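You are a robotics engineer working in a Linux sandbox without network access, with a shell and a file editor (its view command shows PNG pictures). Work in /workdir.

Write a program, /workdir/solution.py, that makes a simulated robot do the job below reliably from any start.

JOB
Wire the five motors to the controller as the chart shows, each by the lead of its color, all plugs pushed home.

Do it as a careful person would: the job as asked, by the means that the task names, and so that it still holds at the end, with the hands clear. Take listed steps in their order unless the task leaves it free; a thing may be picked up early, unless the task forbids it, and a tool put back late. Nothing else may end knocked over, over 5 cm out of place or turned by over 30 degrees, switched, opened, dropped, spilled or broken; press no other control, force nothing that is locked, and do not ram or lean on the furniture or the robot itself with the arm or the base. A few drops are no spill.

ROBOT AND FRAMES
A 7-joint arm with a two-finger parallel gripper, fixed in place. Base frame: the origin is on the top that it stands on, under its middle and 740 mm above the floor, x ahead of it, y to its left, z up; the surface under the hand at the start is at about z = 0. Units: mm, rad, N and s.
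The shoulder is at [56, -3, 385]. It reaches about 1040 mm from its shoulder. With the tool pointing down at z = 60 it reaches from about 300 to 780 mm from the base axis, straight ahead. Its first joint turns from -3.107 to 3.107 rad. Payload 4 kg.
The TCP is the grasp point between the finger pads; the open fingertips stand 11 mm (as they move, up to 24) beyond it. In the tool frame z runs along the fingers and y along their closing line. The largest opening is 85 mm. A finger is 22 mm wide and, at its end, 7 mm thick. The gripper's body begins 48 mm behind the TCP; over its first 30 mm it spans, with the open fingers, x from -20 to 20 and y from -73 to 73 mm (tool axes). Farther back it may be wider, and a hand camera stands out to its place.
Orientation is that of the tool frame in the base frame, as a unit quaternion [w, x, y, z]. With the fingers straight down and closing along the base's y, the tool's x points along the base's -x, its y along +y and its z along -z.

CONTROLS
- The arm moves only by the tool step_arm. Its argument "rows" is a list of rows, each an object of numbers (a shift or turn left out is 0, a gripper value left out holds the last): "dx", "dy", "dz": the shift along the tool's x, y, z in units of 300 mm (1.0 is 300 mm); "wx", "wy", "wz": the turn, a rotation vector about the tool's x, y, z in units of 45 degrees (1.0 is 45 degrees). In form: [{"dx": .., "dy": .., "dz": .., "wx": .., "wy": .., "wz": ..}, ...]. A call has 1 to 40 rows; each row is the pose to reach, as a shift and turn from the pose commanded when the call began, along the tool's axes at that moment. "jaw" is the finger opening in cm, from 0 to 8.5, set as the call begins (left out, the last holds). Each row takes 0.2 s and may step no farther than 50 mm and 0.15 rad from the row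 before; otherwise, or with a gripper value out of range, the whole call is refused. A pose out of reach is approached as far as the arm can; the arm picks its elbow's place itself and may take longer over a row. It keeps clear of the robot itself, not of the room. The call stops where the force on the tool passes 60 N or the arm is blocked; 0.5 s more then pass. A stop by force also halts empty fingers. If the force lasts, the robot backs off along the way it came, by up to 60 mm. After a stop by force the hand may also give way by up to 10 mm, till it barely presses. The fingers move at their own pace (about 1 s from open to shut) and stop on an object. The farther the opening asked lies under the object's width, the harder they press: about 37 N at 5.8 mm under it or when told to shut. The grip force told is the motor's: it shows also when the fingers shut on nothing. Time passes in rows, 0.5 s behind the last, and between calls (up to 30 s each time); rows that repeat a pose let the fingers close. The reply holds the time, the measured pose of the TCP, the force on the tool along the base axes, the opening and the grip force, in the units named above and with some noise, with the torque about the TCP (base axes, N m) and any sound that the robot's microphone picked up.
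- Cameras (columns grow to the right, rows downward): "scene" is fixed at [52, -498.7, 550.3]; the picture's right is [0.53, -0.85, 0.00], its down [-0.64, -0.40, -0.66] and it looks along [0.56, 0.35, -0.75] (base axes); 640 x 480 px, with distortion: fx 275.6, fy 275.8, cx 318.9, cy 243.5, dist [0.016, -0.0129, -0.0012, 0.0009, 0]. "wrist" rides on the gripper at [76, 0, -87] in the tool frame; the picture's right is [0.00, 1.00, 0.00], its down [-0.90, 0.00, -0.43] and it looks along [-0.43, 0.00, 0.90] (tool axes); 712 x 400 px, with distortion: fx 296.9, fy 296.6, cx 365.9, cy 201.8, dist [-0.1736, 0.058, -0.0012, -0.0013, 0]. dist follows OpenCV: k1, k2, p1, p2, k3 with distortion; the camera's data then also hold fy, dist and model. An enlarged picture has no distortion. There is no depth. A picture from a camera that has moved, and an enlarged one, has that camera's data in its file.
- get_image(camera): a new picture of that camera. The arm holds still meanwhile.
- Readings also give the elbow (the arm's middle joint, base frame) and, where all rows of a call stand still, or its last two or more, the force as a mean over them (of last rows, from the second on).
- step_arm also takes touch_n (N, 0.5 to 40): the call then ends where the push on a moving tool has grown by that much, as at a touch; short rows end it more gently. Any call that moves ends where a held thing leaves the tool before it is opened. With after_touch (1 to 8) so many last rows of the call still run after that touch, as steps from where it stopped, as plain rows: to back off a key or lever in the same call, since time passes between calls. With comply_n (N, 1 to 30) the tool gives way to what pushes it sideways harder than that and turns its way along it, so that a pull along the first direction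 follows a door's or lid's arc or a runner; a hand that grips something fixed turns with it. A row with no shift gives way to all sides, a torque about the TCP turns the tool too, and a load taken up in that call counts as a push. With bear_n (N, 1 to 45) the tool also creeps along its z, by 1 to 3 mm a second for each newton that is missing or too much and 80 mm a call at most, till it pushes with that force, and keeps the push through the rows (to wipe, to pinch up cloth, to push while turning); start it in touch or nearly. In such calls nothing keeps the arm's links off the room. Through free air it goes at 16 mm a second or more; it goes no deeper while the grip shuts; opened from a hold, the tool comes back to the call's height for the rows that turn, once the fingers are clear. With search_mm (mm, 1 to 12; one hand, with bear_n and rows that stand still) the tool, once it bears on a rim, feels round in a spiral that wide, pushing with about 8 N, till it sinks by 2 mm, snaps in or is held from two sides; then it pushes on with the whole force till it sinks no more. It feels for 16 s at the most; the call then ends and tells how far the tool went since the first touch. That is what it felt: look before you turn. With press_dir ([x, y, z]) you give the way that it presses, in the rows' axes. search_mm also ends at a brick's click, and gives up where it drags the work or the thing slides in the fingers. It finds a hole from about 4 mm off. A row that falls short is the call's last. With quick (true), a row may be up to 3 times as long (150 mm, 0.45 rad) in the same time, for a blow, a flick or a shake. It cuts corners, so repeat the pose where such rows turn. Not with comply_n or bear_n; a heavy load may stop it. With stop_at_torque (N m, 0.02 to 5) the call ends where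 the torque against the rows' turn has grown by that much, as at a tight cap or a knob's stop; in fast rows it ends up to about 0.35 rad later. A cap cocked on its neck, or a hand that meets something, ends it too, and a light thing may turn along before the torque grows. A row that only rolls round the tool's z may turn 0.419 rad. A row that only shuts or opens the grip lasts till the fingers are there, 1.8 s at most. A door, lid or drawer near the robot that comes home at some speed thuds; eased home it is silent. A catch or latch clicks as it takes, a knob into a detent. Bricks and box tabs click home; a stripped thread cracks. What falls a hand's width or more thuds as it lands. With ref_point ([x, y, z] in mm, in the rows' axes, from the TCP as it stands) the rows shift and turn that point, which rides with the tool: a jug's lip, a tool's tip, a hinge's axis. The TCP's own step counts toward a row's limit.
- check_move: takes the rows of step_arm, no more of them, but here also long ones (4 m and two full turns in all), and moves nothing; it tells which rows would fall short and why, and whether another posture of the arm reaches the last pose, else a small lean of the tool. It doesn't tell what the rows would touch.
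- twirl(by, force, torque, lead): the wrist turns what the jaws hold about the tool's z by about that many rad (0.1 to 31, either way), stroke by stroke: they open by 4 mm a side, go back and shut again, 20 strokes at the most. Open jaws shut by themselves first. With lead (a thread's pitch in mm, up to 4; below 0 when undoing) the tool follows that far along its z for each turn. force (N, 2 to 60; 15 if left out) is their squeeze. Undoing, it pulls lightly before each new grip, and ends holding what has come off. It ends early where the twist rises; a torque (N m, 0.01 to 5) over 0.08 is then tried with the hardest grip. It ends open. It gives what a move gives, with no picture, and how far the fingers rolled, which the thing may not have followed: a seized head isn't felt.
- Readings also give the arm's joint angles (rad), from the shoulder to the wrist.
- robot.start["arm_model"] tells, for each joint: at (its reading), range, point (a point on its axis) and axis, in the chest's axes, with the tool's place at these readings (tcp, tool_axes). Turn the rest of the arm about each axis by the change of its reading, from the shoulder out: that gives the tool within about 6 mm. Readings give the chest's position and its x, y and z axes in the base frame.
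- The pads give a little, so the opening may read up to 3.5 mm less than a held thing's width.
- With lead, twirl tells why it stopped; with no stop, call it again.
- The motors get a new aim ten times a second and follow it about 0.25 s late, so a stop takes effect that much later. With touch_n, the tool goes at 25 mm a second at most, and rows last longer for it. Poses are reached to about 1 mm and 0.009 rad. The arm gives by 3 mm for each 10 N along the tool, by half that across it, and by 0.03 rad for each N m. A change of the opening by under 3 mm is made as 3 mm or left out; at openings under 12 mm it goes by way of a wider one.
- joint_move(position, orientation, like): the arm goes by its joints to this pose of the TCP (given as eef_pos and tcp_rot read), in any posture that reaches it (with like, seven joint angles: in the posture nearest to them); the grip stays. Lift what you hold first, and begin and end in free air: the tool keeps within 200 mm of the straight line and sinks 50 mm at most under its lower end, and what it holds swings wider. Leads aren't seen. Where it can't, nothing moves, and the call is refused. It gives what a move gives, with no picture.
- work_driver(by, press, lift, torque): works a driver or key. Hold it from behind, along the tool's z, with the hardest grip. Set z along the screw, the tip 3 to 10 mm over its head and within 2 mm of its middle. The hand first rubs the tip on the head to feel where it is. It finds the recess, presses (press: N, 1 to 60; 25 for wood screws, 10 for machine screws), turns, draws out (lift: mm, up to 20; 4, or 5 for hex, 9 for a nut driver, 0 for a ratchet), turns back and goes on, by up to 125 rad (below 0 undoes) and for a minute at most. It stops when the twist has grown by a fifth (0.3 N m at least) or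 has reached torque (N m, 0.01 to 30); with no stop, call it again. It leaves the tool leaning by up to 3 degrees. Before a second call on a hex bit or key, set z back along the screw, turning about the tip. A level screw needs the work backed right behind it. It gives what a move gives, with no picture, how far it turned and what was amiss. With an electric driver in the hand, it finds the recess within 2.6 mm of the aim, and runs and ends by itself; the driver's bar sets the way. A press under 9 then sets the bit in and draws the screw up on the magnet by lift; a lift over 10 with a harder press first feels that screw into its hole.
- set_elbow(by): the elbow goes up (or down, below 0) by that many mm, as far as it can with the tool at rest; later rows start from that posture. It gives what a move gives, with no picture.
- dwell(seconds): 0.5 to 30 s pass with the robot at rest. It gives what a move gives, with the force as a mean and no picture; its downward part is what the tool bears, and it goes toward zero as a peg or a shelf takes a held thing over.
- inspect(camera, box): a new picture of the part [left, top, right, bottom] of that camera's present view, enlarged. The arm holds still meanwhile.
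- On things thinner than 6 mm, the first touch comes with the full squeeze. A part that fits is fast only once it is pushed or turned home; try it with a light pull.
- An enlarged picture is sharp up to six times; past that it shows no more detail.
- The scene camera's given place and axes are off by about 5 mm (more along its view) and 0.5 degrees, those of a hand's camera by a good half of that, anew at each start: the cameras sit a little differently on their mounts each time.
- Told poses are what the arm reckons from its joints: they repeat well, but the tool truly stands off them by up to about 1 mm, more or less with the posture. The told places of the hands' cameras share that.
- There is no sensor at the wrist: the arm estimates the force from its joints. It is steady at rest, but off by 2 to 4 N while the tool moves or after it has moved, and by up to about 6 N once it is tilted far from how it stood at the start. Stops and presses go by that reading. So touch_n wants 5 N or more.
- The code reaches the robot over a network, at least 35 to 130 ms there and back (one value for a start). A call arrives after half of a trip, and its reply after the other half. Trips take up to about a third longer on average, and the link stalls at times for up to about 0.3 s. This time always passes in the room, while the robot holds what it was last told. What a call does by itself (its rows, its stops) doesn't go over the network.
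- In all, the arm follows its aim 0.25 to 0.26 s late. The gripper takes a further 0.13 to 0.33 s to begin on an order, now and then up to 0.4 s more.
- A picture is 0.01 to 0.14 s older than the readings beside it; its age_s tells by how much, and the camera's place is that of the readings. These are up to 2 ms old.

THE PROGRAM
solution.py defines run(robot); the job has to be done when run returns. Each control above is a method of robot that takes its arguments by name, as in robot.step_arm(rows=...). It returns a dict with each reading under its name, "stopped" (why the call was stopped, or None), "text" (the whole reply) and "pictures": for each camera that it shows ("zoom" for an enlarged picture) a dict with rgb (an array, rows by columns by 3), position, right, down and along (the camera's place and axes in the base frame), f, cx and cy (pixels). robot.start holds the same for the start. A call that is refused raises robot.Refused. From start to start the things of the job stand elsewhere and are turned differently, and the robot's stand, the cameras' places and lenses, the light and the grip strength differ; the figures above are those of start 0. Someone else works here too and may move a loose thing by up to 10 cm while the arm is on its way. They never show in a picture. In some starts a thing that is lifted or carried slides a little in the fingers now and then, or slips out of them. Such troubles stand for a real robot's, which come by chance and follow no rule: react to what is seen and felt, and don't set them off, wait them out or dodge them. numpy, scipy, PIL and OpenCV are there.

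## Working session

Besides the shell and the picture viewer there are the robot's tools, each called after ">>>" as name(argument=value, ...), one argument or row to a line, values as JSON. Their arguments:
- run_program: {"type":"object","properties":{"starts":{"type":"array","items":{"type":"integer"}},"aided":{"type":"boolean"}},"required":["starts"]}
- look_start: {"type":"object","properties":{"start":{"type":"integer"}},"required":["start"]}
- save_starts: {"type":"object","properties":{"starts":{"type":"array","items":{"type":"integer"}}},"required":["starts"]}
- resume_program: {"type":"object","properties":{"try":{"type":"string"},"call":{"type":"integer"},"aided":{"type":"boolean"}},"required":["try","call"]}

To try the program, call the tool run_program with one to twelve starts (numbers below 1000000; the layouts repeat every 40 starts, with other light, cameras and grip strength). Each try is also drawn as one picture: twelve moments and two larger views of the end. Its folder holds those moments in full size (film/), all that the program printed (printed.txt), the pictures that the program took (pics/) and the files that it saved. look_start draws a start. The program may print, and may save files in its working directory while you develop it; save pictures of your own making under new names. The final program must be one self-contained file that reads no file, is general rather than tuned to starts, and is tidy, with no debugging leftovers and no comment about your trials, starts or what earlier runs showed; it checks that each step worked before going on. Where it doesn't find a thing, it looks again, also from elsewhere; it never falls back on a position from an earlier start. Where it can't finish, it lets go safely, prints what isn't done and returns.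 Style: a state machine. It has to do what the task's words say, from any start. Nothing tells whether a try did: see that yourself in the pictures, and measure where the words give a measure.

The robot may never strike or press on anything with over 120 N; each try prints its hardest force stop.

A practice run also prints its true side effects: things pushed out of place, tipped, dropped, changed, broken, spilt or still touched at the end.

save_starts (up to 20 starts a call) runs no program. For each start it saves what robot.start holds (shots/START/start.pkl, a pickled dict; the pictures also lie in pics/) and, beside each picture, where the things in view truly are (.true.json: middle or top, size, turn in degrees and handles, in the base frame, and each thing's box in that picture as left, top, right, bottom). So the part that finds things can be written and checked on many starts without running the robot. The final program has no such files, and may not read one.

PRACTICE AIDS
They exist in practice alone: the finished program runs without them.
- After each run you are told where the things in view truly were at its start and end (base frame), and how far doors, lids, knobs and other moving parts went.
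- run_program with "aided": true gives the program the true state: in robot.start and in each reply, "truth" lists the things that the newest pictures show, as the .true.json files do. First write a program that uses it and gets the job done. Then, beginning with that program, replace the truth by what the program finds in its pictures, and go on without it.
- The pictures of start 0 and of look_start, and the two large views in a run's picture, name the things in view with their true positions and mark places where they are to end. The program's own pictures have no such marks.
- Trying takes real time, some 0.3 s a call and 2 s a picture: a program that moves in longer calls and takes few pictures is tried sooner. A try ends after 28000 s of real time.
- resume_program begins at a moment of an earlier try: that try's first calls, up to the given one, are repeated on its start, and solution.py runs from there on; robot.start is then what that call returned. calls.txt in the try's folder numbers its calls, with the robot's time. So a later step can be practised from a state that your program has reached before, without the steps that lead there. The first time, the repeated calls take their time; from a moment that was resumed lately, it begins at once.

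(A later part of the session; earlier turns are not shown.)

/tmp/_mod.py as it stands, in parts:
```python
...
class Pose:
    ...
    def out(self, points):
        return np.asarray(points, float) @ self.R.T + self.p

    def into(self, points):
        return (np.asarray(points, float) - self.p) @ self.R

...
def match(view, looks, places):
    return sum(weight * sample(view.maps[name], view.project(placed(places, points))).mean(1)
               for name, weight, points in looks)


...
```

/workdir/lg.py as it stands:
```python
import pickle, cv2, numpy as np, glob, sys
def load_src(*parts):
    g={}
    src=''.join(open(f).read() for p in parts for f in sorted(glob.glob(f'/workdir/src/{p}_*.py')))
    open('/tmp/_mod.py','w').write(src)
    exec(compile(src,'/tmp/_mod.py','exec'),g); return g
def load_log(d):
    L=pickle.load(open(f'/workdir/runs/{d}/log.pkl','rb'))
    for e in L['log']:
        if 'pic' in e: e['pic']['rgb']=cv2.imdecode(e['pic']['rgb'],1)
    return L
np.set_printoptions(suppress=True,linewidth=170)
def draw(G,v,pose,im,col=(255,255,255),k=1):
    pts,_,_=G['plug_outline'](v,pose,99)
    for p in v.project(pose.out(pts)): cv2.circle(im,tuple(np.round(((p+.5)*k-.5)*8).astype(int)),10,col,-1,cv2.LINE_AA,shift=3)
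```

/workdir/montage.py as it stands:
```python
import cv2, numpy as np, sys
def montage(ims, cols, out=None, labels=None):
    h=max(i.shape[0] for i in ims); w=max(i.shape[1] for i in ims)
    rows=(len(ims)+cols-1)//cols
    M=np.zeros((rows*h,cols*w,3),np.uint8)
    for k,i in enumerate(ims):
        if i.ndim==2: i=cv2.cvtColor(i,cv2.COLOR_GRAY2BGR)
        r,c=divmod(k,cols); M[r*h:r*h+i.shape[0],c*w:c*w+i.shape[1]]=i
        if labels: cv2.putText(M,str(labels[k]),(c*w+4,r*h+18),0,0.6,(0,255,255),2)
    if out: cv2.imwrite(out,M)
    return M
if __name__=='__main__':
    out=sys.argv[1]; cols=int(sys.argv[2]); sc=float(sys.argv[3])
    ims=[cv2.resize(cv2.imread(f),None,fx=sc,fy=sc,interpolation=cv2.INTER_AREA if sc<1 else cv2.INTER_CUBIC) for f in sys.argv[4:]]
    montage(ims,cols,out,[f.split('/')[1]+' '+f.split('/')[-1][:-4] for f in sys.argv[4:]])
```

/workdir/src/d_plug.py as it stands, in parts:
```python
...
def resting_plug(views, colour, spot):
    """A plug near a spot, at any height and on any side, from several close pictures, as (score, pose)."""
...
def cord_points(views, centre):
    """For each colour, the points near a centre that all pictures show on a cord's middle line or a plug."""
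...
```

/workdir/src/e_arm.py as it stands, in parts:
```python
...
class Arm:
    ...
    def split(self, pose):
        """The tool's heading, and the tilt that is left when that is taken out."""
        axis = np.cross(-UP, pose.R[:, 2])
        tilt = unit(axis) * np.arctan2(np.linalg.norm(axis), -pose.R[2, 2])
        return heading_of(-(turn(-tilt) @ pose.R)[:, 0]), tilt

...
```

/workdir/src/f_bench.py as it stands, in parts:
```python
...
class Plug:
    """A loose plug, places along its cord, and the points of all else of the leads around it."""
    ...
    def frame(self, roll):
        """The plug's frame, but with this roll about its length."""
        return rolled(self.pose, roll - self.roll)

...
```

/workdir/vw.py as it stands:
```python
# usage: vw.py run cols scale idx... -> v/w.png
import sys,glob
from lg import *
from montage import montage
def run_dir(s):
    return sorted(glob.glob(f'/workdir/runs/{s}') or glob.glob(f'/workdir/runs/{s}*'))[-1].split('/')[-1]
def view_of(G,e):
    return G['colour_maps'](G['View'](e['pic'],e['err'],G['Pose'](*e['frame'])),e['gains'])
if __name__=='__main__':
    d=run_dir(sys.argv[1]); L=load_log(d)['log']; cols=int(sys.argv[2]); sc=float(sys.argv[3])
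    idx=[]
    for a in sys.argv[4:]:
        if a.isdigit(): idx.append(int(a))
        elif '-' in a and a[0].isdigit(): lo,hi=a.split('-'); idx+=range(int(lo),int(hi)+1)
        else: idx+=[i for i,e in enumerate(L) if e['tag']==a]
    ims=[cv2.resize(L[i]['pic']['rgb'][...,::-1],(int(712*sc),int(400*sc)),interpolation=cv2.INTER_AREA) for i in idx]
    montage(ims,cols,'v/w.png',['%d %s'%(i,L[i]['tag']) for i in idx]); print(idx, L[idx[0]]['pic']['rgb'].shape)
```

View /workdir/v/w.png

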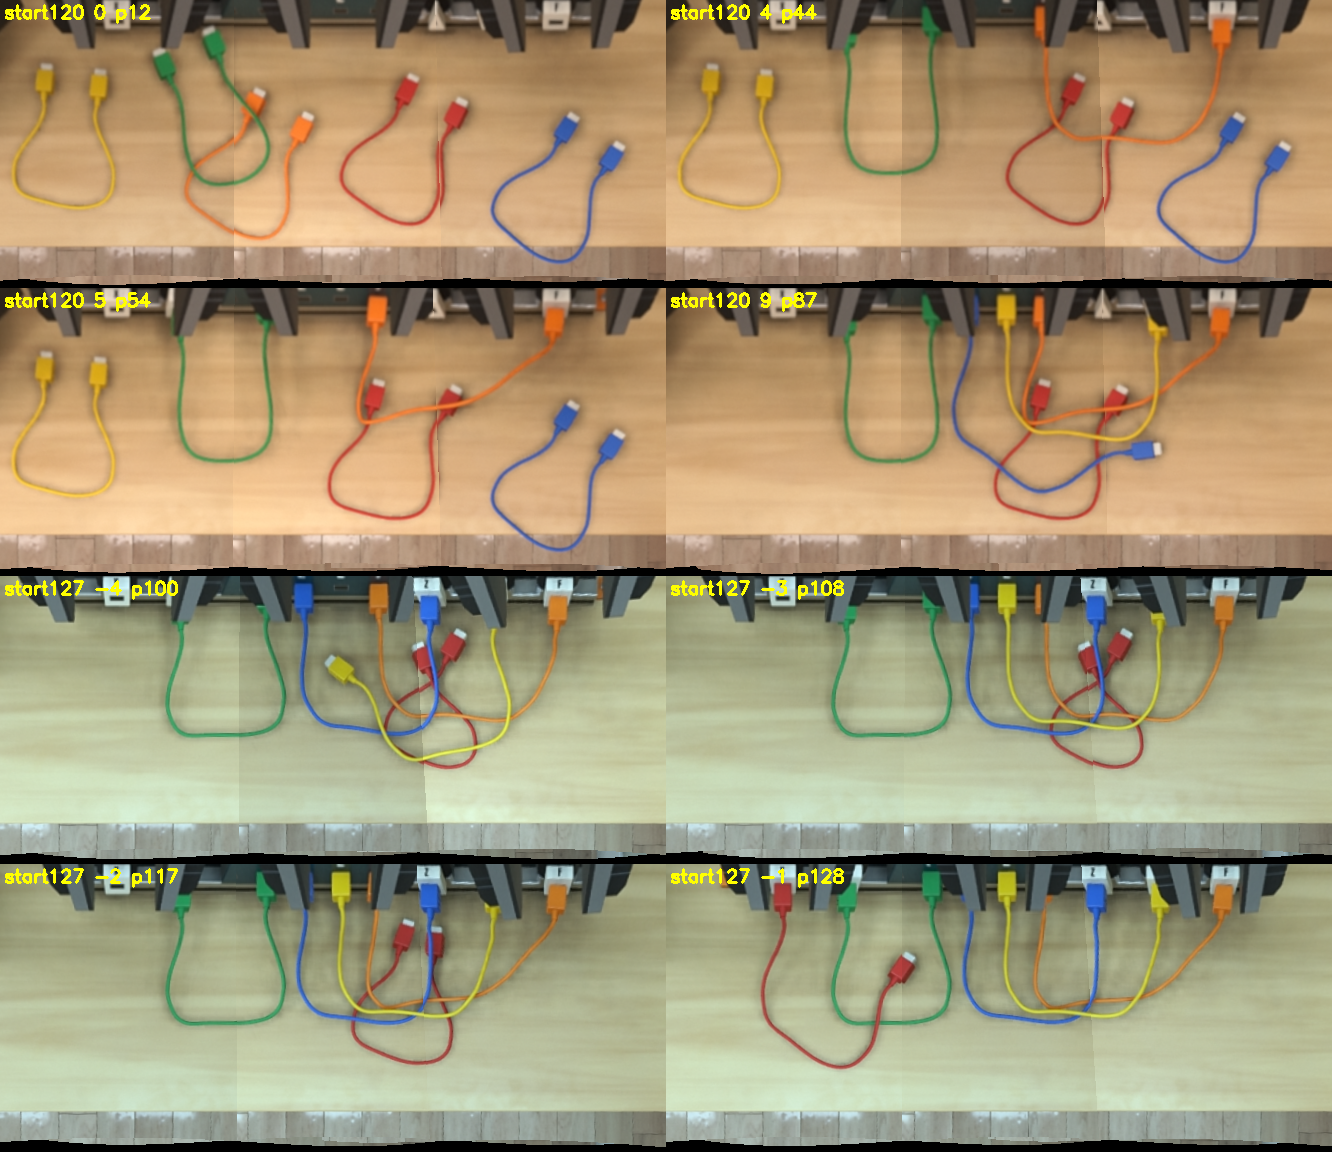

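```bash
cd /workdir && cat > t_cov.py <<'EOF'
import glob,re,sys
from vw import *
G=load_src('a','b','c','d','e','f'); globals().update({k:v for k,v in G.items() if k[0]!='_'})
for d in sorted(glob.glob('runs/02[6-9]_*')+glob.glob('runs/0[3-9]*')):
    try: T=open(d+'/trace.txt').read().split('\n')
    except OSError: continue
    L=None
    for i,l in enumerate(T):
        m=re.match(r'\s+plan (\w)\[(-?\d+) (-?\d+)\](-?\d+) .*cov(\d+) sock (\w+) (\w+)',l)
        if m and int(m[5])>3 and T[i+1].startswith('grasp'):
            j=next((k for k in range(i+1,len(T)) if T[k].startswith(('survey','check_seat'))),len(T)); seq=[t.split()[0] for t in T[i+1:j] if t[0]!=' ']
            if 'lift' not in seq: continue
            L=L or load_log(d[5:])['log']; xs='?'
            for k in range(i,0,-1):
                if T[k].startswith('survey'): break
                if T[k].startswith('look_closely'):
                    c=re.search(r'\[(.*)\]',next(t for t in T[k:] if 'close ' in t)); c=np.array(c[1].split(),float)
                    if np.hypot(c[0]-int(m[2]),c[1]-int(m[3]))<3:
                        V=[view_of(G,L[int(n)]) for n in re.findall(r' p(\d+)',T[k])]; col=L[int(re.findall(r' p(\d+)',T[k])[0])]['colour']
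                        sc,pose=resting_plug(V,col,c); q=Plug(col,pose,cord_points(V,pose.out([-15,0,0])),True)
                        x,y,z=q.frame(0).into(q.around).T; x=x[(x>-60)&(x<20)&(abs(y)<8)&(z>2)]
                        xs=np.percentile(x,[10,50,90]).round() if len(x) else '-'; break
            stops=sum(t.rstrip().endswith(' T') for t in T[i+3:j] if float((re.search(r'\[\S+ \S+ (\S+)\]',t) or [0,0])[1])>45)
            print(d[5:],m[1],m[2],m[3],'hd',m[4],'cov',m[5],m[6],m[7],'^'*('lay [' in l),'x',xs,seq[-1],'pulls',stops,'POP'*any('pop' in t for t in T[i:j]))
EOF
timeout 570 python -W ignore t_cov.py
```

```text
026_start14 r 114 -85 hd 62 cov 40 5 body ^ x [10. 12. 15.] push pulls 0 
026_start14 o 235 -66 hd 39 cov 7 9 boot  x [-31. -30. -28.] push pulls 0 
026_start18 y -300 -24 hd 124 cov 35 None cord  x [-36. -31. -28.] lay_down pulls 0 
026_start19 b 264 -123 hd -26 cov 6 7 body ^ x [-26. -25. -23.] push pulls 0 
026_start2 b 278 -28 hd 72 cov 5 2 body ^ x [-27. -24. -19.] push pulls 0 
026_start2 o 18 -78 hd -175 cov 33 None body  x [-37. -27. -16.] lay_down pulls 0 
026_start2 y 165 -97 hd 52 cov 18 8 body  x [-42. -33. -25.] push pulls 0 
026_start2 o 19 -155 hd 93 cov 17 None cord  x [-40. -31. -19.] lay_down pulls 0 
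026_start2 o 84 -138 hd -47 cov 12 4 body ^ x [-39. -36. -35.] push pulls 0 
026_start21 r -230 -57 hd 132 cov 9 5 body  x [-30. -25. -19.] push pulls 0 
026_start21 y -285 -49 hd 66 cov 4 8 body ^ x [-24. -22. -20.] push pulls 0 
026_start24 y -324 -96 hd 113 cov 6 3 body ^ x [-29. -28. -22.] push pulls 0 
028_start1 r -247 -74 hd 141 cov 9 None body  x [-31. -29. -28.] lay_down pulls 0 
028_start1 b 285 -113 hd -11 cov 47 None cord  x [-38. -28. -24.] lay_down pulls 0 
028_start23 b 351 -6 hd 81 cov 8 None cord  x [-29. -26. -21.] lay_down pulls 0 
028_start25 o -37 -119 hd 96 cov 25 None boot  x [-7. -5. -3.] lay_down pulls 0 
028_start26 r -238 -68 hd 138 cov 15 5 body  x [-33. -29. -24.] push pulls 0 
028_start27 b 264 -173 hd 63 cov 7 2 boot ^ x [-32. -28. -24.] lay_down pulls 0 
028_start29 y -341 -24 hd 92 cov 5 3 body ^ x [-28. -24. -18.] push pulls 0 
028_start29 b 150 -170 hd -4 cov 22 None boot  x [-36. -32. -28.] lay_down pulls 0 
028_start30 b 337 -60 hd 42 cov 5 7 body ^ x [-33. -32. -29.] push pulls 0 
028_start31 y -360 29 hd 104 cov 7 3 body ^ x [-31. -29. -19.] push pulls 0 
030_start40 r 166 -97 hd 63 cov 23 0 body ^ x [-33. -29. -26.] lay_down pulls 2 
030_start40 r 100 -82 hd 34 cov 30 5 body ^ x [-52. -46. -41.] lay_down pulls 1 POP
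030_start40 r -13 -147 hd 10 cov 33 0 body  x [-55. -40. -31.] push pulls 0 
030_start46 y -312 29 hd 110 cov 9 8 body ^ x [-29. -26. -19.] push pulls 0 
030_start50 y -292 -75 hd 133 cov 18 3 body ^ x [-32. -29. -21.] push pulls 0 
030_start51 b 373 -24 hd 92 cov 5 None cord  x [-23. -20. -18.] lay_down pulls 0 
030_start53 b 130 -66 hd 79 cov 19 2 body ^ x [-45. -36. -25.] push pulls 0 
030_start69 y -342 -24 hd 92 cov 6 3 body ^ x [-23. -20. -18.] push pulls 0 
030_start69 b 225 -161 hd 19 cov 8 7 boot ^ x [-34. -31. -28.] push pulls 0 
031_start47 o 247 -134 hd 23 cov 5 None body  x [-41. -40. -39.] lay_down pulls 0 
031_start47 r 235 -87 hd 19 cov 54 5 body ^ x [-39. -33. -27.] push pulls 0 
031_start55 r -284 -94 hd 146 cov 10 5 body  x [-30. -28. -22.] push pulls 0 
031_start56 r -66 -119 hd 32 cov 7 0 body  x [-57. -48. -40.] push pulls 0 
031_start57 b 279 -60 hd 110 cov 69 None boot  x [ 3. 12. 19.] lay_down pulls 0 
031_start60 y -360 56 hd 113 cov 14 3 body ^ x [-33. -29. -20.] push pulls 0 
031_start79 o -42 -95 hd 63 cov 10 4 body ^ x [-55.  16.  19.] push pulls 0 
031_start79 b 184 -108 hd 28 cov 31 2 body ^ x [-43. -32.  -2.] push pulls 0 
040_start1027 b 264 -173 hd 64 cov 8 None cord  x [-32. -27. -23.] lay_down pulls 0 
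040_start1030 b 338 -61 hd 40 cov 6 7 body ^ x [-33. -32. -29.] push pulls 0 
040_start1055 r -284 -93 hd 146 cov 14 5 body  x [-30. -28. -22.] push pulls 0 
040_start1055 b 189 -45 hd 41 cov 65 7 body  x [10. 15. 19.] push pulls 0 
040_start1074 b 273 -124 hd 0 cov 6 7 body ^ x [-39. -37. -35.] push pulls 0 
040_start1090 y -291 -75 hd 133 cov 20 3 body ^ x [-34. -30. -22.] push pulls 0 
040_start120 r 112 -71 hd 63 cov 25 5 body ^ x [-45. -43. -39.] lay_down pulls 2 
040_start120 r 76 -90 hd 74 cov 35 5 body ^ x [-50. -34. -30.] lay_down pulls 1 POP
040_start120 o 119 -138 hd 0 cov 45 None cord  x [-55.  -6.   9.] lay_down pulls 0 
040_start120 r 135 -97 hd 79 cov 72 None cord  x [-47. -35. -23.] lay_down pulls 0 
040_start127 o 247 -136 hd 22 cov 6 None body  x [-40. -39. -37.] lay_down pulls 0 
040_start127 r 163 -47 hd 59 cov 52 None cord  x [-50. -37. -27.] lay_down pulls 1 
```

```bash
cd /workdir && ls && wc -l src/*.py && cat src/h_job.py
```

```text
ba0.py
base.py
build.sh
cam.py
chk.py
colstat.py
dev_common.py
dev_job.py
ed.py
lg.py
mkx.py
montage.py
old
pics
pushes.py
rigfind.py
rigs.pkl
runs
shots
showlog.py
solution.py
src
start0
t_3d.py
t_al.py
t_boot.py
t_boot2.py
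t_cast.py
t_cast2.py
t_cast3.py
t_cast4.py
t_cast5.py
t_ch.py
t_cl.py
t_col.py
t_cov.py
t_dims.py
t_edge.py
t_find.py
t_h2.py
t_held.py
t_j.py
t_j2.py
t_lay.py
t_model.py
t_n.py
t_n2.py
t_p.py
t_ped.py
t_plug.py
t_plug2.py
t_rig.py
t_seat.py
t_st.py
t_top.py
t_u.py
t_x.py
tb.py
tr.py
v
vv.py
vw.py
x1.py
x2.py
x3.py
x4.py
x5.py
x6.py
x7.py
x8.py
  153 src/a_geom.py
   54 src/b_colour.py
  149 src/c_rig.py
   80 src/c_text.py
  258 src/d_plug.py
  204 src/e_arm.py
  146 src/f_bench.py
  409 src/g_plan.py
  472 src/h_job.py
 1925 total


# ---------------------------------------------------------------- the job

MOST_GRASPS = 40
MOST_REMEDIES = 8
MOST_REFUSALS = 3
# how far a plug that snapped in may seem to stand out, before and after one was heard to come loose
LARGEST_GAPS = (3.0, 1.5)
PULL_LIMIT = 12.0
SMALL_CONTORTION, LARGE_CONTORTION = 0.35, 1.2
HIGH_POSE = Pose([40, -200, 400], hand_axes(np.pi / 2))
# the openings at which the fingers hold each part
HOLDING = {"body": (16.5, 22.5), "boot": (5.0, 9.0), "cord": (1.0, 6.0), "bow": (1.0, 6.0)}
SQUARELY_HELD = 18.6
# forces in N, and turns about the socket's mouth that free a nose which has caught
PRESSES = [(10, (0, 0, 0)), (20, (0, 0, 0)), (28, (0, 0, 0)), (28, (0, -0.07, 0)), (28, (0, 0.07, 0)),
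           (28, (0.07, 0, 0)), (34, (0, 0, 0))]
FIRM_PRESSES = PRESSES[:3] + [(36, (0, 0, 0)), (36, (0, -0.07, 0)), (36, (0, 0.07, 0)), (44, (0, 0, 0))]
PUSH_OFFSETS = [UP * z for z in (0, 1.2, -1.2)]
# other places to look from when a look was in vain: (shift along the rail, height, and zoom or distance)
CHART_VARIANTS = [(0, 330, 1.6), (70, 300, 2.0), (-70, 300, 2.0), (160, 360, 1.6), (-160, 360, 1.6), (0, 270, 1.2)]
SURVEY_VARIANTS = [(0, 330, 80), (-80, 280, 110), (80, 280, 40), (0, 420, 100)]


class Job:
    """The state machine: each state is a method that returns the next one."""

    def __init__(self, robot):
        self.robot = robot
        self.arm = Arm(robot)
        self.rig = None
        self.socket_views = []
        self.wiring = {}
        self.seated = {}
        self.planner = Planner(self.arm, self.wiring, self.seated)
        self.bench = self.plan = self.grip = self.socket = self.mouth = None
        self.grasps = self.vain_surveys = self.held_opening = self.pushes = self.refusals = 0
        self.tries = Counter()
        self.remedies = Counter()
        self.gaps = {}
        self.snapped = set()
        self.largest_gap = LARGEST_GAPS[0]

    def run(self):
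        state = self.find_rig
        while state:
            try:
                state = state()
            except self.robot.Refused as refusal:
                print(f"The robot refused a call: {refusal}")
                self.refusals += 1
                state = self.report if state in (self.let_go, self.leave) else self.let_go

    # ---- helpers

    def go(self, goal, **options):
        """Travel to a pose over everything in the way; False if the tool didn't get there."""
        arm = self.arm
        for again in (True, False):
            if not arm.move(*self.planner.route(goal), rest=1, **options) and "touch_n" in options:
                return False
            if arm.is_at(goal):
                return True
            if again and not arm.is_gripping and arm.contortion() > LARGE_CONTORTION:
                self.straighten()
        return False

    def straighten(self):
        """Bring the arm back to its plain posture; if it is far from that, high over the bench."""
        arm = self.arm
        if arm.contortion() < LARGE_CONTORTION:
            arm.straighten(arm.pose)
        else:
            arm.move(arm.pose.shifted(UP * max(0, 240 - arm.pose.p[2])), HIGH_POSE)
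            arm.straighten(HIGH_POSE)

    def look_at(self, target, height, behind, zoom=None):
        for pose in self.planner.viewpoints(target, height, behind):
            self.go(pose)
        return self.arm.look(target, zoom) if zoom else self.arm.look()

    def face(self, eye, target, lean):
        """Bring the camera to about this place, the hand leaning toward the rig."""
        axes = hand_axes(np.pi / 2, lean)
        for pose in self.planner.tilted(Pose(eye - axes @ self.arm.mount.p, axes), np.array(target, float)):
            self.go(pose)

    def withdraw(self, opening):
        """Let go, and draw the fingers back along themselves."""
        self.arm.grip(opening + 1)
        clear = self.arm.pose @ Pose([0, 0, -25], np.eye(3))
        self.arm.move(clear, clear.shifted(35 * UP), pace=15)

    def failed(self):
        self.planner.failures.append((self.plan.part, self.plan.handle.p))

    def is_holding(self):
        """Whether the opening fits the part; to move a lead, the cord next to it will do as well."""
        low, high = HOLDING[self.plan.part]
        return (HOLDING["cord"][0] if self.socket is None else low) < self.arm.opening < high

    def is_home(self, socket):
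        return socket in self.snapped and self.gaps.get(socket, 0) < self.largest_gap

    def seat_tool(self, mouth):
        return seat_pose(mouth) @ self.grip.inverse()

    def grip_is_good(self, view):
        """Whether the plug alone is in the fingers and can go in as it is held; its body is measured anew."""
        arm, plan = self.arm, self.plan
        pose = arm.pose @ self.grip
        if not self.is_holding():
            return False
        if plan.part == "boot":
            pose = boot_held_plug(view, plan.plug.colour, pose, arm.pose)
            if pose is None or arm.opening < max(6.8, self.held_opening - 0.7):
                return False
        else:
            pose, found = held_plug(view, plan.plug.colour, pose, HELD if plan.plug.lies_flat else HELD_ASKEW)
            if found < 0.6 or arm.opening > SQUARELY_HELD or crossed_share(view, plan.plug.colour, pose) > 0.08:
                return False
        self.grip = arm.pose.inverse() @ pose
        return self.planner.allows_plugging(self.grip, self.socket, plan.opening, -3)

    # ---- getting to know the place

    def find_rig(self):
        arm = self.arm
        score, rig = max((find_rig(View(picture)) for picture in self.robot.start["pictures"].values()),
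                         key=lambda guess: guess[0])
        here = arm.pose
        arm.move(here.shifted(UP * max(0, 340 - here.p[2])))
        lookouts = [Pose(rig.out([30, -50, 340]), hand_axes(heading_of(rig.R[:, 1])))] if score > SURE_RIG else []
        bearing = arm.bearing(arm.pose)
        for swing in (0, 0.7, -0.7, 1.4, -1.4, 2.1, -2.1):
            way = bearing * (1 - min(1, abs(swing))) + swing
            lookouts += [Pose(arm.shoulder * [1, 1, 0] + 430 * level(way) + 400 * UP, hand_axes(way + np.pi + side))
                         for side in (-1.2, 1.2)]
        for lookout in lookouts:
            arm.move(lookout, rest=1)
            score, self.rig = find_rig(arm.look())
            if score > SURE_RIG and self.calibrated():
                return self.align
        print("The controller and the motors were not found.")
        return self.report

    def calibrated(self):
        """Look at the sockets from several sides, and work in the rig's frame if they are where it has them."""
        arm = self.arm

        def at(x, y, z, swing=0.0):
            return Pose(self.rig.out([x, y, z]), hand_axes(heading_of(self.rig.R[:, 1]) + swing))

        arm.move(at(30, -70, max(340, arm.pose.p[2])), at(30, -40, 250), rest=1)
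        view = arm.look()
        score, self.rig = find_rig(view)
        if score > SURE_RIG:
            arm.gains = white_balance(view, self.rig.out(BENCH_PATCH))
            views = self.socket_views = []
            for swing, distance, z in ((0, 110, 150), (-0.6, 75, 80), (0, 60, 75), (0.6, 75, 80)):
                arm.move(at(distance * np.sin(swing), -distance * np.cos(swing), z, swing), rest=2)
                views.append(arm.look(self.rig.out(SOCKETS[2]), 2.5))
            rig, error, agreeing = calibrate(views, self.rig)
            if agreeing >= 9:
                arm.frame, arm.camera_error = rig, error
                return True
        arm.move(arm.pose.shifted(UP * (400 - arm.pose.p[2])))
        return False

    def align(self):
        """Look at the motors' sockets at both ends of the rail, which settles its heading."""
        arm = self.arm
        for view in self.socket_views:
            view.told = arm.frame.inverse() @ view.told
        ends = [self.look_at(motors.mean(0), 150, 150, 2.3) for motors in (SOCKETS[5:7], SOCKETS[7:])]
        correction, error, agreeing = calibrate(self.socket_views + ends, BASE)
        if agreeing >= 9:
            arm.frame, arm.camera_error = arm.frame @ correction, error
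        return self.read_chart

    def read_chart(self):
        """Match the letters on the chart with those on the controller and behind the motors."""
        arm = self.arm
        arm.grip(WIDEST_OPENING)
        for shift, height, zoom in CHART_VARIANTS:
            self.face([30 + shift / 3, -215, height], [30, 30, 90], 0.6)
            views = [arm.look([x, 30, 90], 3.0) for x in (-178, 0, 210)]
            letters = [socket_letter(views, socket) for socket in range(len(SOCKETS))]
            self.face([30 + shift / 2, -130, height + 70], [30 + shift, 220, 130], 0.75)
            self.wiring.update(read_wiring(arm.look([30 + shift, 220, 130], zoom), letters) or {})
            if self.wiring:
                arm.grip(OPENINGS["body"])
                return self.survey
        print("The chart could not be read.")
        return self.leave

    # ---- choosing

    def survey(self):
        """Look over the bench; after a look in vain, from other places."""
        if "pop" in self.arm.heard:
            self.arm.heard.discard("pop")
            self.gaps.clear()
            self.largest_gap = LARGEST_GAPS[1]
            return self.check_all
        if len(self.seated) == len(SOCKETS):
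            return self.check_all
        shift, height, behind = SURVEY_VARIANTS[self.vain_surveys]
        spots = [np.array([x + shift, -135, 0]) for x in (-200, 40, 280)]
        views = []
        for spot in spots if self.arm.pose.p[0] < 40 else spots[::-1]:
            views.append(self.look_at(spot, height, behind))
            if len(views) == 2 and self.arm.contortion() > SMALL_CONTORTION:
                self.straighten()
        wanted = {colour: len(self.planner.free_sockets(colour)) for colour in self.wiring}
        self.bench = Bench(views, {colour: count for colour, count in wanted.items() if count}, self.seated)
        return self.choose

    def choose(self):
        if self.grasps >= MOST_GRASPS:
            return self.leave
        self.plan = self.planner.choose(self.bench)
        if self.plan is None or self.plan.last_resort and self.vain_surveys < 2:
            self.vain_surveys += 1
            return self.survey if self.vain_surveys < len(SURVEY_VARIANTS) else self.leave
        return self.grasp if self.plan.plug.seen_close else self.look_closely

    def look_closely(self):
        """See from three sides how the chosen plug lies now, and what is next to it."""
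        old, views = self.plan.plug, []
        centre = old.plan_view.out([-15, 0, 0])
        for pose in self.planner.viewpoints(centre, 185, 32, CLOSE_LOOK_SWINGS):
            if self.go(pose):
                views.append(self.arm.look(centre, 1.7))
        if len(views) < 3:
            old.seen_close = True
            return self.choose
        found, pose = resting_plug(views, old.colour, old.pose.p)
        if found < 0.5:
            self.grasps += 1
            self.planner.failures.append(("look", old.pose.p))
            self.planner.fumbles[old.colour] += 1
            return self.survey
        if pose.p[2] < 7 and pose.R[2, 2] > 0.998:
            pose = flat_pose(*pose.p[:2], heading_of(pose.R[:, 0]), BODY_HALF[2])
        plugs = self.bench.plugs
        plugs[plugs.index(old)] = Plug(old.colour, pose, cord_points(views, centre), True, old.end)
        return self.choose

    # ---- handling

    def grasp(self):
        arm, plan = self.arm, self.plan
        self.grasps += 1
        self.vain_surveys = self.pushes = self.held_opening = 0
        self.planner.fumbles[plan.plug.colour] = 0 if plan.last_resort else self.planner.fumbles[plan.plug.colour] + 1
        self.socket = plan.socket
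        self.gaps.clear()
        tool, down = plan.tool, plan.tool.R[:, 2]
        planned = tip_height(tool, plan.opening)
        if not self.go(tool.shifted(-HOVER * down)):
            self.failed()
            return self.survey
        arm.grip(plan.opening)
        arm.move(tool.shifted(-30 * down), pace=15, rest=1)
        touched = not arm.move(tool.shifted(4 * (planned < 0.5) * down), pace=3, rest=1, touch_n=6)
        height = tip_height(arm.pose, plan.opening)
        if height > max(planned + 2, plan.handle.p[2] - 1):
            self.failed()
            self.withdraw(plan.opening)
            return self.survey
        handle = plan.handle.shifted(UP * height * (touched and height < 2))
        if plan.part == "boot" and plan.socket is not None:
            # bring the fingers' edges up against the plug's back, which then takes the push
            advance = BOOT_ADVANCE * plan.plug.plan_view.R[:, 0]
            arm.move(arm.pose.shifted(0.5 * UP + advance), pace=2, rest=1)
            handle = handle.shifted(advance / 2)
        elif touched and height > 2:
            arm.move(arm.pose.shifted(UP))
        arm.grip(0)
        self.held_opening = arm.opening
        grip = arm.pose.inverse() @ handle
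        self.grip = between_pads(grip) if plan.part == "body" else Pose(grip.p * [1, 0, 1], grip.R)
        if not self.is_holding():
            self.failed()
            self.withdraw(max(plan.opening, arm.opening + 5))
            return self.survey
        return self.unplug if plan.socket in self.seated else self.lift

    def unplug(self):
        """Pull a plug straight out of its socket."""
        arm = self.arm
        pulled = arm.move(arm.pose.shifted(-20 * AHEAD), pace=3, rest=1, touch_n=40)
        if not (pulled and self.is_holding()):
            arm.move(self.plan.tool)
            self.withdraw(self.plan.opening)
            return self.check_seat
        del self.seated[self.socket]
        self.snapped.discard(self.socket)
        arm.heard.discard("pop")
        arm.move(arm.pose.shifted(-30 * AHEAD), pace=10)
        return self.carry

    def lift(self):
        """Raise the plug, drawing it out from under the sockets or a cord that lies on it, and see how it is held."""
        arm, plan = self.arm, self.plan
        x, y, _ = plan.plug.pose.out(PLUG_PARTS["nose"][0]).max(0)
        out = arm.pose.shifted(2 * UP - AHEAD * max(0, y + 17) * (RAIL_ENDS[0] < x < RAIL_ENDS[1]))
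        clear = out @ Pose([0, 0, -13], np.eye(3))
        drawn = clear.shifted(-30 * plan.plug.plan_view.R[:, 0] * (plan.plug.covered > 3) + 20 * UP)
        if not self.planner.allows(drawn, 0, plan.opening):
            drawn = clear
        raised = Pose(np.r_[drawn.p[:2], clear.p[2] + 45], drawn.R)
        lifted = arm.move(out, clear, raised, pace=5, rest=1, touch_n=PULL_LIMIT)
        if lifted and plan.socket is not None and self.grip_is_good(arm.look((arm.pose @ self.grip).p, 3.4)):
            return self.carry
        self.failed()
        return self.lay_down

    def carry(self):
        """Bring the plug to a place before its socket, if need be with the whole lead hanging from it."""
        arm, plan = self.arm, self.plan
        seat = self.seat_tool(SOCKETS[self.socket])
        above = seat.shifted(-(STANDOFF + 5) * AHEAD + 45 * UP)
        if plan.laying:
            self.planner.layings_used[plan.laying_key] += 1
            clear = np.minimum(arm.pose.p, [np.inf, -100, np.inf])
            aloft = self.planner.aloft(clear, HANGING_HEIGHT, arm.split(arm.pose)[0]) or plan.laying[:1]
            arrived = (arm.move(aloft[0], pace=25, touch_n=PULL_LIMIT) and arm.move(plan.laying[0], pace=16, rest=1)
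                       and arm.move(*plan.laying[1:], above, pace=20))
        else:
            arrived = self.go(above, pace=25)
        if arrived:
            return self.line_up
        self.failed()
        return self.lay_down

    def line_up(self):
        """Find the plug and the socket's mouth in one picture, from where the nose shows against the bench."""
        arm, self.mouth = self.arm, SOCKETS[self.socket]
        standoff = self.seat_tool(self.mouth).shifted(-STANDOFF * AHEAD)
        arrived = arm.move(standoff, pace=12, rest=2) and arm.is_at(standoff)
        view = arm.look(self.mouth - 46 * AHEAD, 2.7)
        if not (arrived and self.grip_is_good(view)):
            self.failed()
            return self.lay_down
        pixel = find_socket(view, BASE, self.mouth, 3)
        if pixel is not None:
            ray = view.rays(pixel)[0]
            self.mouth = view.pose.p + ray * (ray @ (self.mouth - view.pose.p))
        return self.push

    def push(self):
        arm, plan, socket = self.arm, self.plan, self.socket
        mouth = self.mouth + PUSH_OFFSETS[self.tries[socket] // (1 + (plan.part == "boot")) % len(PUSH_OFFSETS)]
        seat = self.seat_tool(mouth)
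        self.tries[socket] += 1
        self.pushes += 1
        arm.move(seat.shifted(-16 * AHEAD), seat.shifted(-13 * AHEAD), pace=8, rest=2)
        if arm.press(seat, AHEAD, mouth, PRESSES):
            self.snapped.add(socket)
        elif self.is_holding():
            # a plug that seems nearly in is only tried with a light pull
            pull = 8 if (seat.p - arm.pose.p) @ AHEAD < 5 else 30
            if arm.move(seat.shifted(-18 * AHEAD), pace=3, touch_n=pull) and self.is_holding():
                if plan.part == "body" and self.pushes < len(PUSH_OFFSETS):
                    return self.line_up
                arm.move(seat.shifted(-STANDOFF * AHEAD), pace=12)
                self.planner.misses[socket, plan.part] += 1
                return self.lay_down
        self.seated[socket] = plan.plug.colour
        self.planner.fumbles[plan.plug.colour] = 0
        self.withdraw(plan.opening)
        return self.survey if socket in self.snapped else self.check_seat

    def lay_down(self):
        arm, plan = self.arm, self.plan
        if arm.opening > 1:
            place = self.planner.resting_place(plan, self.grip, self.bench) or plan.tool
            ahead = (place @ self.grip).R[:, 0] * min(plan.length, 45)
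            if self.go(place.shifted(50 * UP + ahead), pace=25, touch_n=PULL_LIMIT):
                arm.move(place.shifted(15 * UP), pace=10)
            else:
                place = Pose(np.r_[arm.pose.p[:2], place.p[2]], arm.pose.R)
            arm.move(place.shifted(0.5 * UP), pace=3, touch_n=6)
        self.withdraw(plan.opening + 9)
        return self.survey

    # ---- making sure

    def check_seat(self):
        """Look whether a plug is in its socket, and how far it stands out."""
        socket = self.socket
        seat = seat_pose(SOCKETS[socket])
        for behind in (65, 30):
            gap = seated_plug(self.look_at(seat.p, 175, behind, 3.0), self.seated[socket], seat)
            if gap is not None:
                break
        else:
            del self.seated[socket]
            self.snapped.discard(socket)
            self.gaps.pop(socket, None)
            return self.check_all
        self.gaps[socket] = gap
        if self.is_home(socket) or self.remedies[socket] >= (1 if socket in self.snapped else MOST_REMEDIES):
            return self.check_all
        self.remedies[socket] += 1
        return self.press_home if self.remedies[socket] % 3 else self.begin_anew

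    def press_home(self):
        """Push on the back of a plug that is part way in, with the fingers astride its boot."""
        arm, socket, opening = self.arm, self.socket, OPENINGS["boot"]
        seat, gap = seat_pose(SOCKETS[socket]), self.gaps[socket]
        tools = (grasp_pose(seat, hand_axes(0, 0, roll), opening, -BODY_HALF[0], 7) for roll in BOOT_ROLLS)
        for tool in filter(lambda tool: arm.can_reach(tool, 8), tools):
            behind = tool.shifted(-(gap + 4) * AHEAD)
            self.go(behind.shifted(-45 * tool.R[:, 2]))
            arm.grip(opening)
            if arm.move(behind, pace=4, touch_n=8):
                arm.grip(9)
                if arm.press(tool, AHEAD, SOCKETS[socket], FIRM_PRESSES):
                    self.snapped.add(socket)
                arm.move(arm.pose.shifted(-2 * AHEAD))
            self.withdraw(opening)
            break
        return self.check_seat

    def begin_anew(self):
        """Set about pulling out a plug that won't go home, to put it in afresh."""
        self.plan = self.planner.unplugging_plan(self.socket, self.gaps[self.socket])
        return self.grasp if self.plan else self.check_seat

    def check_all(self):
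        """Look at the plugs that haven't been seen in their sockets since the last one was handled."""
        unchecked = [socket for socket in self.seated if socket not in self.gaps]
        if unchecked:
            self.socket = min(unchecked, key=lambda socket: abs(SOCKETS[socket, 0] - self.arm.pose.p[0]))
            return self.check_seat
        return self.leave if len(self.seated) == len(SOCKETS) and "pop" not in self.arm.heard else self.survey

    # ---- ending

    def let_go(self):
        """Set down whatever is in the fingers, right where they are."""
        arm = self.arm
        if arm.is_gripping:
            arm.move(arm.pose.shifted(-UP * tip_height(arm.pose, arm.opening)), pace=5, touch_n=6)
        self.withdraw(max(arm.opening, OPENINGS["body"]) - 1)
        if not self.wiring:
            return self.report
        return self.survey if self.refusals < MOST_REFUSALS else self.leave

    def leave(self):
        for pose in self.planner.viewpoints(BENCH_MIDDLE, 380, 60):
            self.go(pose)
        return self.report

    def report(self):
        if not self.wiring:
            print("Not done: no lead is plugged in.")
        for colour, sockets in self.wiring.items():
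            for socket, end in zip(sockets, ("controller", "motor")):
                if socket not in self.seated:
                    print(f"Not done: the {colour} lead is not plugged into the {end}.")
                elif not self.is_home(socket):
                    print(f"Not done: the {colour} plug is not home in the {end}.")
        return None


def run(robot):
    Job(robot).run()
```

```bash
cd /workdir && cat src/f_bench.py && cat build.sh && cat ed.py
```

```text
# ---------------------------------------------------------------- what lies on the bench

AHEAD = np.array([0.0, 1.0, 0.0])
SEATED_DEPTH = 11.0
CORD_LENGTH = 340.0


def seat_pose(mouth):
    """The pose of a plug that is home in the socket with its mouth at this point."""
    return Pose(mouth - SEATED_DEPTH * AHEAD, turn(UP * np.pi / 2))


def trace_cord(points, pose):
    """Follow a cord from its plug through points of its colour: (length from the plug, pose with x toward it)."""
    point, way = pose.out([-21, 0, 0]), unit(-pose.R[:, 0])
    length, places = 21.0, []
    while length < CORD_LENGTH - 20:
        offsets = points - point
        distance, along = np.linalg.norm(offsets, axis=1), offsets @ way
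        rings = [(distance > near) & (distance < near + 5) & (along > straight * distance)
                 for near, straight in ((4, 0.75), (9, 0.82), (14, 0.85), (19, 0.88))]
        ring = next((ring for ring in rings if ring.sum() > 2), None)
        if ring is None:
            break
        step = np.average(offsets[ring], axis=0, weights=(along[ring] / distance[ring]) ** 8)
        point, way, length = point + step, unit(way + 2 * unit(step)), length + np.linalg.norm(step)
        places.append((length, flat_pose(*point[:2], heading_of(-way), max(point[2], 2.0))))
    return places


def end_of_lead(points, pose):
    """1 if a plug is the right end of its lead's bow, as seen from behind it, -1 if the left, 0 if that isn't plain."""
    places = trace_cord(points, flat_pose(*pose.p[:2], heading_of(pose.R[:, 0]), 2.0))
    turning = wrap(np.diff([heading_of(place.R[:, 0]) for _, place in places])).sum()
    return -np.sign(turning) if abs(turning) > 1.5 and places[-1][0] > 180 else 0


class Plug:
    """A loose plug, places along its cord, and the points of all else of the leads around it."""

    def __init__(self, colour, pose, points=None, seen_close=False, end=0):
        self.colour, self.pose, self.seen_close, self.end = colour, pose, seen_close, end
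        self.heading = heading_of(pose.R[:, 0])
        self.pitch = np.arcsin(pose.R[2, 0])
        self.roll = np.arctan2(pose.R[2, 1], pose.R[2, 2])
        self.plan_view = flat_pose(*pose.p[:2], self.heading, pose.p[2])
        self.cord, self.around = [], np.zeros((0, 3))
        if points:
            own = points[colour]
            x, y, _ = self.plan_view.into(own).T
            self.cord = [(length, place) for length, place in trace_cord(own[x < -21], pose) if length < 115]
            own = own[(x < -27) | (x > 20) | (np.abs(y) > np.where(x > -17, 12.5, 7))]
            for _, place in self.cord:
                own = own[np.linalg.norm((own - place.p) * [1, 1, 0.4], axis=1) > 6.5]
            self.around = np.vstack([own] + [points[other] for other in points if other != colour])

    def frame(self, roll):
        """The plug's frame, but with this roll about its length."""
        return rolled(self.pose, roll - self.roll)

    @property
    def body_rolls(self):
        """The rolls of a hand that can take the body by its flanks, which the pads then square."""
        rolls = {np.sign(self.roll) * max(abs(self.roll) - short, 0) for short in (0.05, 0.18, 0.3)}
        return [roll for roll in sorted(rolls) if abs(roll) < 0.8 and abs(self.pitch) < 0.6]

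    @property
    def lies_flat(self):
        return self.pose.p[2] < 8.5 and abs(self.pitch) < 0.075 and abs(self.roll) < 0.075

    @property
    def covered(self):
        """How many points of other cords lie over the plug or the first stretch of its cord."""
        x, y, z = self.frame(0).into(self.around).T
        return int(((x > -45) & (x < NOSE_TIP) & (np.abs(y) < 8) & (z > 2)).sum())


class Bench:
    """The bench in front of the rig, as a row of pictures from above shows it."""

    def __init__(self, views, wanted, seated):
        self.views = views
        cells = grid(np.arange(-480, 540, 1.5), np.arange(-330, 80, 1.5), [2.0])
        pixels = [view.project(cells) for view in views]
        nearest = np.argmin([np.linalg.norm(cells - view.pose.p, axis=1) + 1e4 * ~view.inside(places)
                             for view, places in zip(views, pixels)], axis=0)
        masks = [lead_masks(view) for view in views]
        self.points = {colour: cells[np.choose(nearest, [sample(mask[colour], places) > 0.5
                                                         for mask, places in zip(masks, pixels)])]
                       for colour in LEAD_COLOURS}
        self.plugs = [plug for colour, count in wanted.items() for plug in self.find(colour, seated)[:count]]
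        for plug, twin in itertools.permutations(self.plugs, 2):
            if plug.colour == twin.colour and not plug.end:
                plug.end = -twin.end or np.sign(plug.pose.into(twin.pose.p)[1] - twin.pose.into(plug.pose.p)[1])

    def find(self, colour, seated):
        taken = np.reshape([seat_pose(SOCKETS[socket]).p for socket in seated if seated[socket] == colour], (-1, 3))
        found = []
        for view in self.views:
            shadows = view.at_height(view.project(taken), BODY_HALF[2]) if len(taken) else []
            for spot in plug_spots(view, colour):
                behind_rig = spot[1] > (-5 if RAIL_ENDS[0] - 10 < spot[0] < RAIL_ENDS[1] + 10 else 80)
                if not behind_rig and all(np.linalg.norm(spot - shadow) > 20 for shadow in shadows):
                    score, pose = lying_plug(view, colour, spot)
                    if score > 0.4:
                        found.append((score + 0.5 * unit(view.pose.p - spot)[2], pose, view))
        plugs = []
        for _, pose, view in sorted(found, key=lambda item: -item[0]):
            if all(np.linalg.norm(pose.p - other.pose.p) > 16 for other in plugs):
                end = end_of_lead(self.points[colour], pose)
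                plugs.append(Plug(colour, pose, self.points_near(view, colour, pose), end=end))
        return plugs

    @staticmethod
    def points_near(view, colour, pose):
        """Cord points as far as one picture tells: on the bench, but for those that cross the plug."""
        frame = flat_pose(*pose.p[:2], 0, 2.0)
        shadow, _ = plug_shadows(view.pose.p, pose, frame, 45)
        cells = frame.out(grid(range(-45, 46), range(-45, 46), [0])[:, [1, 0, 2]]).reshape(91, 91, 3)
        crossing = cv2.erode(shadow, np.ones((3, 3))) > 0
        cells[crossing] = view.at_height(view.project(cells[crossing]), 14.0)
        outside = cv2.dilate(shadow, np.ones((5, 5))) == 0
        sparse = np.indices((91, 91)).sum(0) % 2 == 0
        return {name: cells[(plane_map(view, view.maps[name], frame, 45) > 0.6) & sparse
                            & (outside | crossing & (name != colour))] for name in LEAD_COLOURS}

    def stretches(self, colour):
        """Places where the lead's cord runs straight, as poses with x along it."""
        points, places = self.points[colour], []
        for point in points[points[:, 1] < -20]:
            if all(np.linalg.norm(point - place.p) > 14 for place in places):
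                near = points[np.linalg.norm(points - point, axis=1) < 12]
                _, spread, ways = np.linalg.svd(near - near.mean(0))
                if len(near) > 14 and spread[1] < 0.25 * spread[0]:
                    places.append(flat_pose(*near.mean(0)[:2], heading_of(ways[0]) % np.pi, 2.0))
        return places

    def clutter(self, place, reach, colour):
        """The share of the bench within reach mm of a place that leads of other colours cover."""
        offsets = grid(np.arange(-reach, reach + 1, 2), np.arange(-reach, reach + 1, 2), [0])
        weights = np.maximum(1 - np.linalg.norm(offsets, axis=1) / reach, 0)
        view = min(self.views, key=lambda view: np.linalg.norm(view.pose.p - place))
        pixels = view.project(place * [1, 1, 0] + offsets + 10 * UP)
        return np.average(sample(view.maps["lead"], pixels) - sample(view.maps[colour], pixels) > 0.5, weights=weights)
cd /workdir; if [ "$1" = final ]; then cat src/[a-z]_*.py > solution.py; python chk.py -u; else cat src/[a-z]_*.py dev_job.py > solution.py; python chk.py; fi
def sub(f,*pairs):
    f='/workdir/'+(f if '/' in f or f.startswith('dev') else 'src/'+f); s=open(f).read()
    for a,b in zip(pairs[::2],pairs[1::2]):
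        if isinstance(a,tuple):
            i=s.index(a[0]); j=s.index(a[1],i) if a[1] else len(s); s=s[:i]+b+s[j:]
        else:
            assert s.count(a)==1,(f,s.count(a),a[:80]); s=s.replace(a,b)
    open(f,'w').write(s)
```

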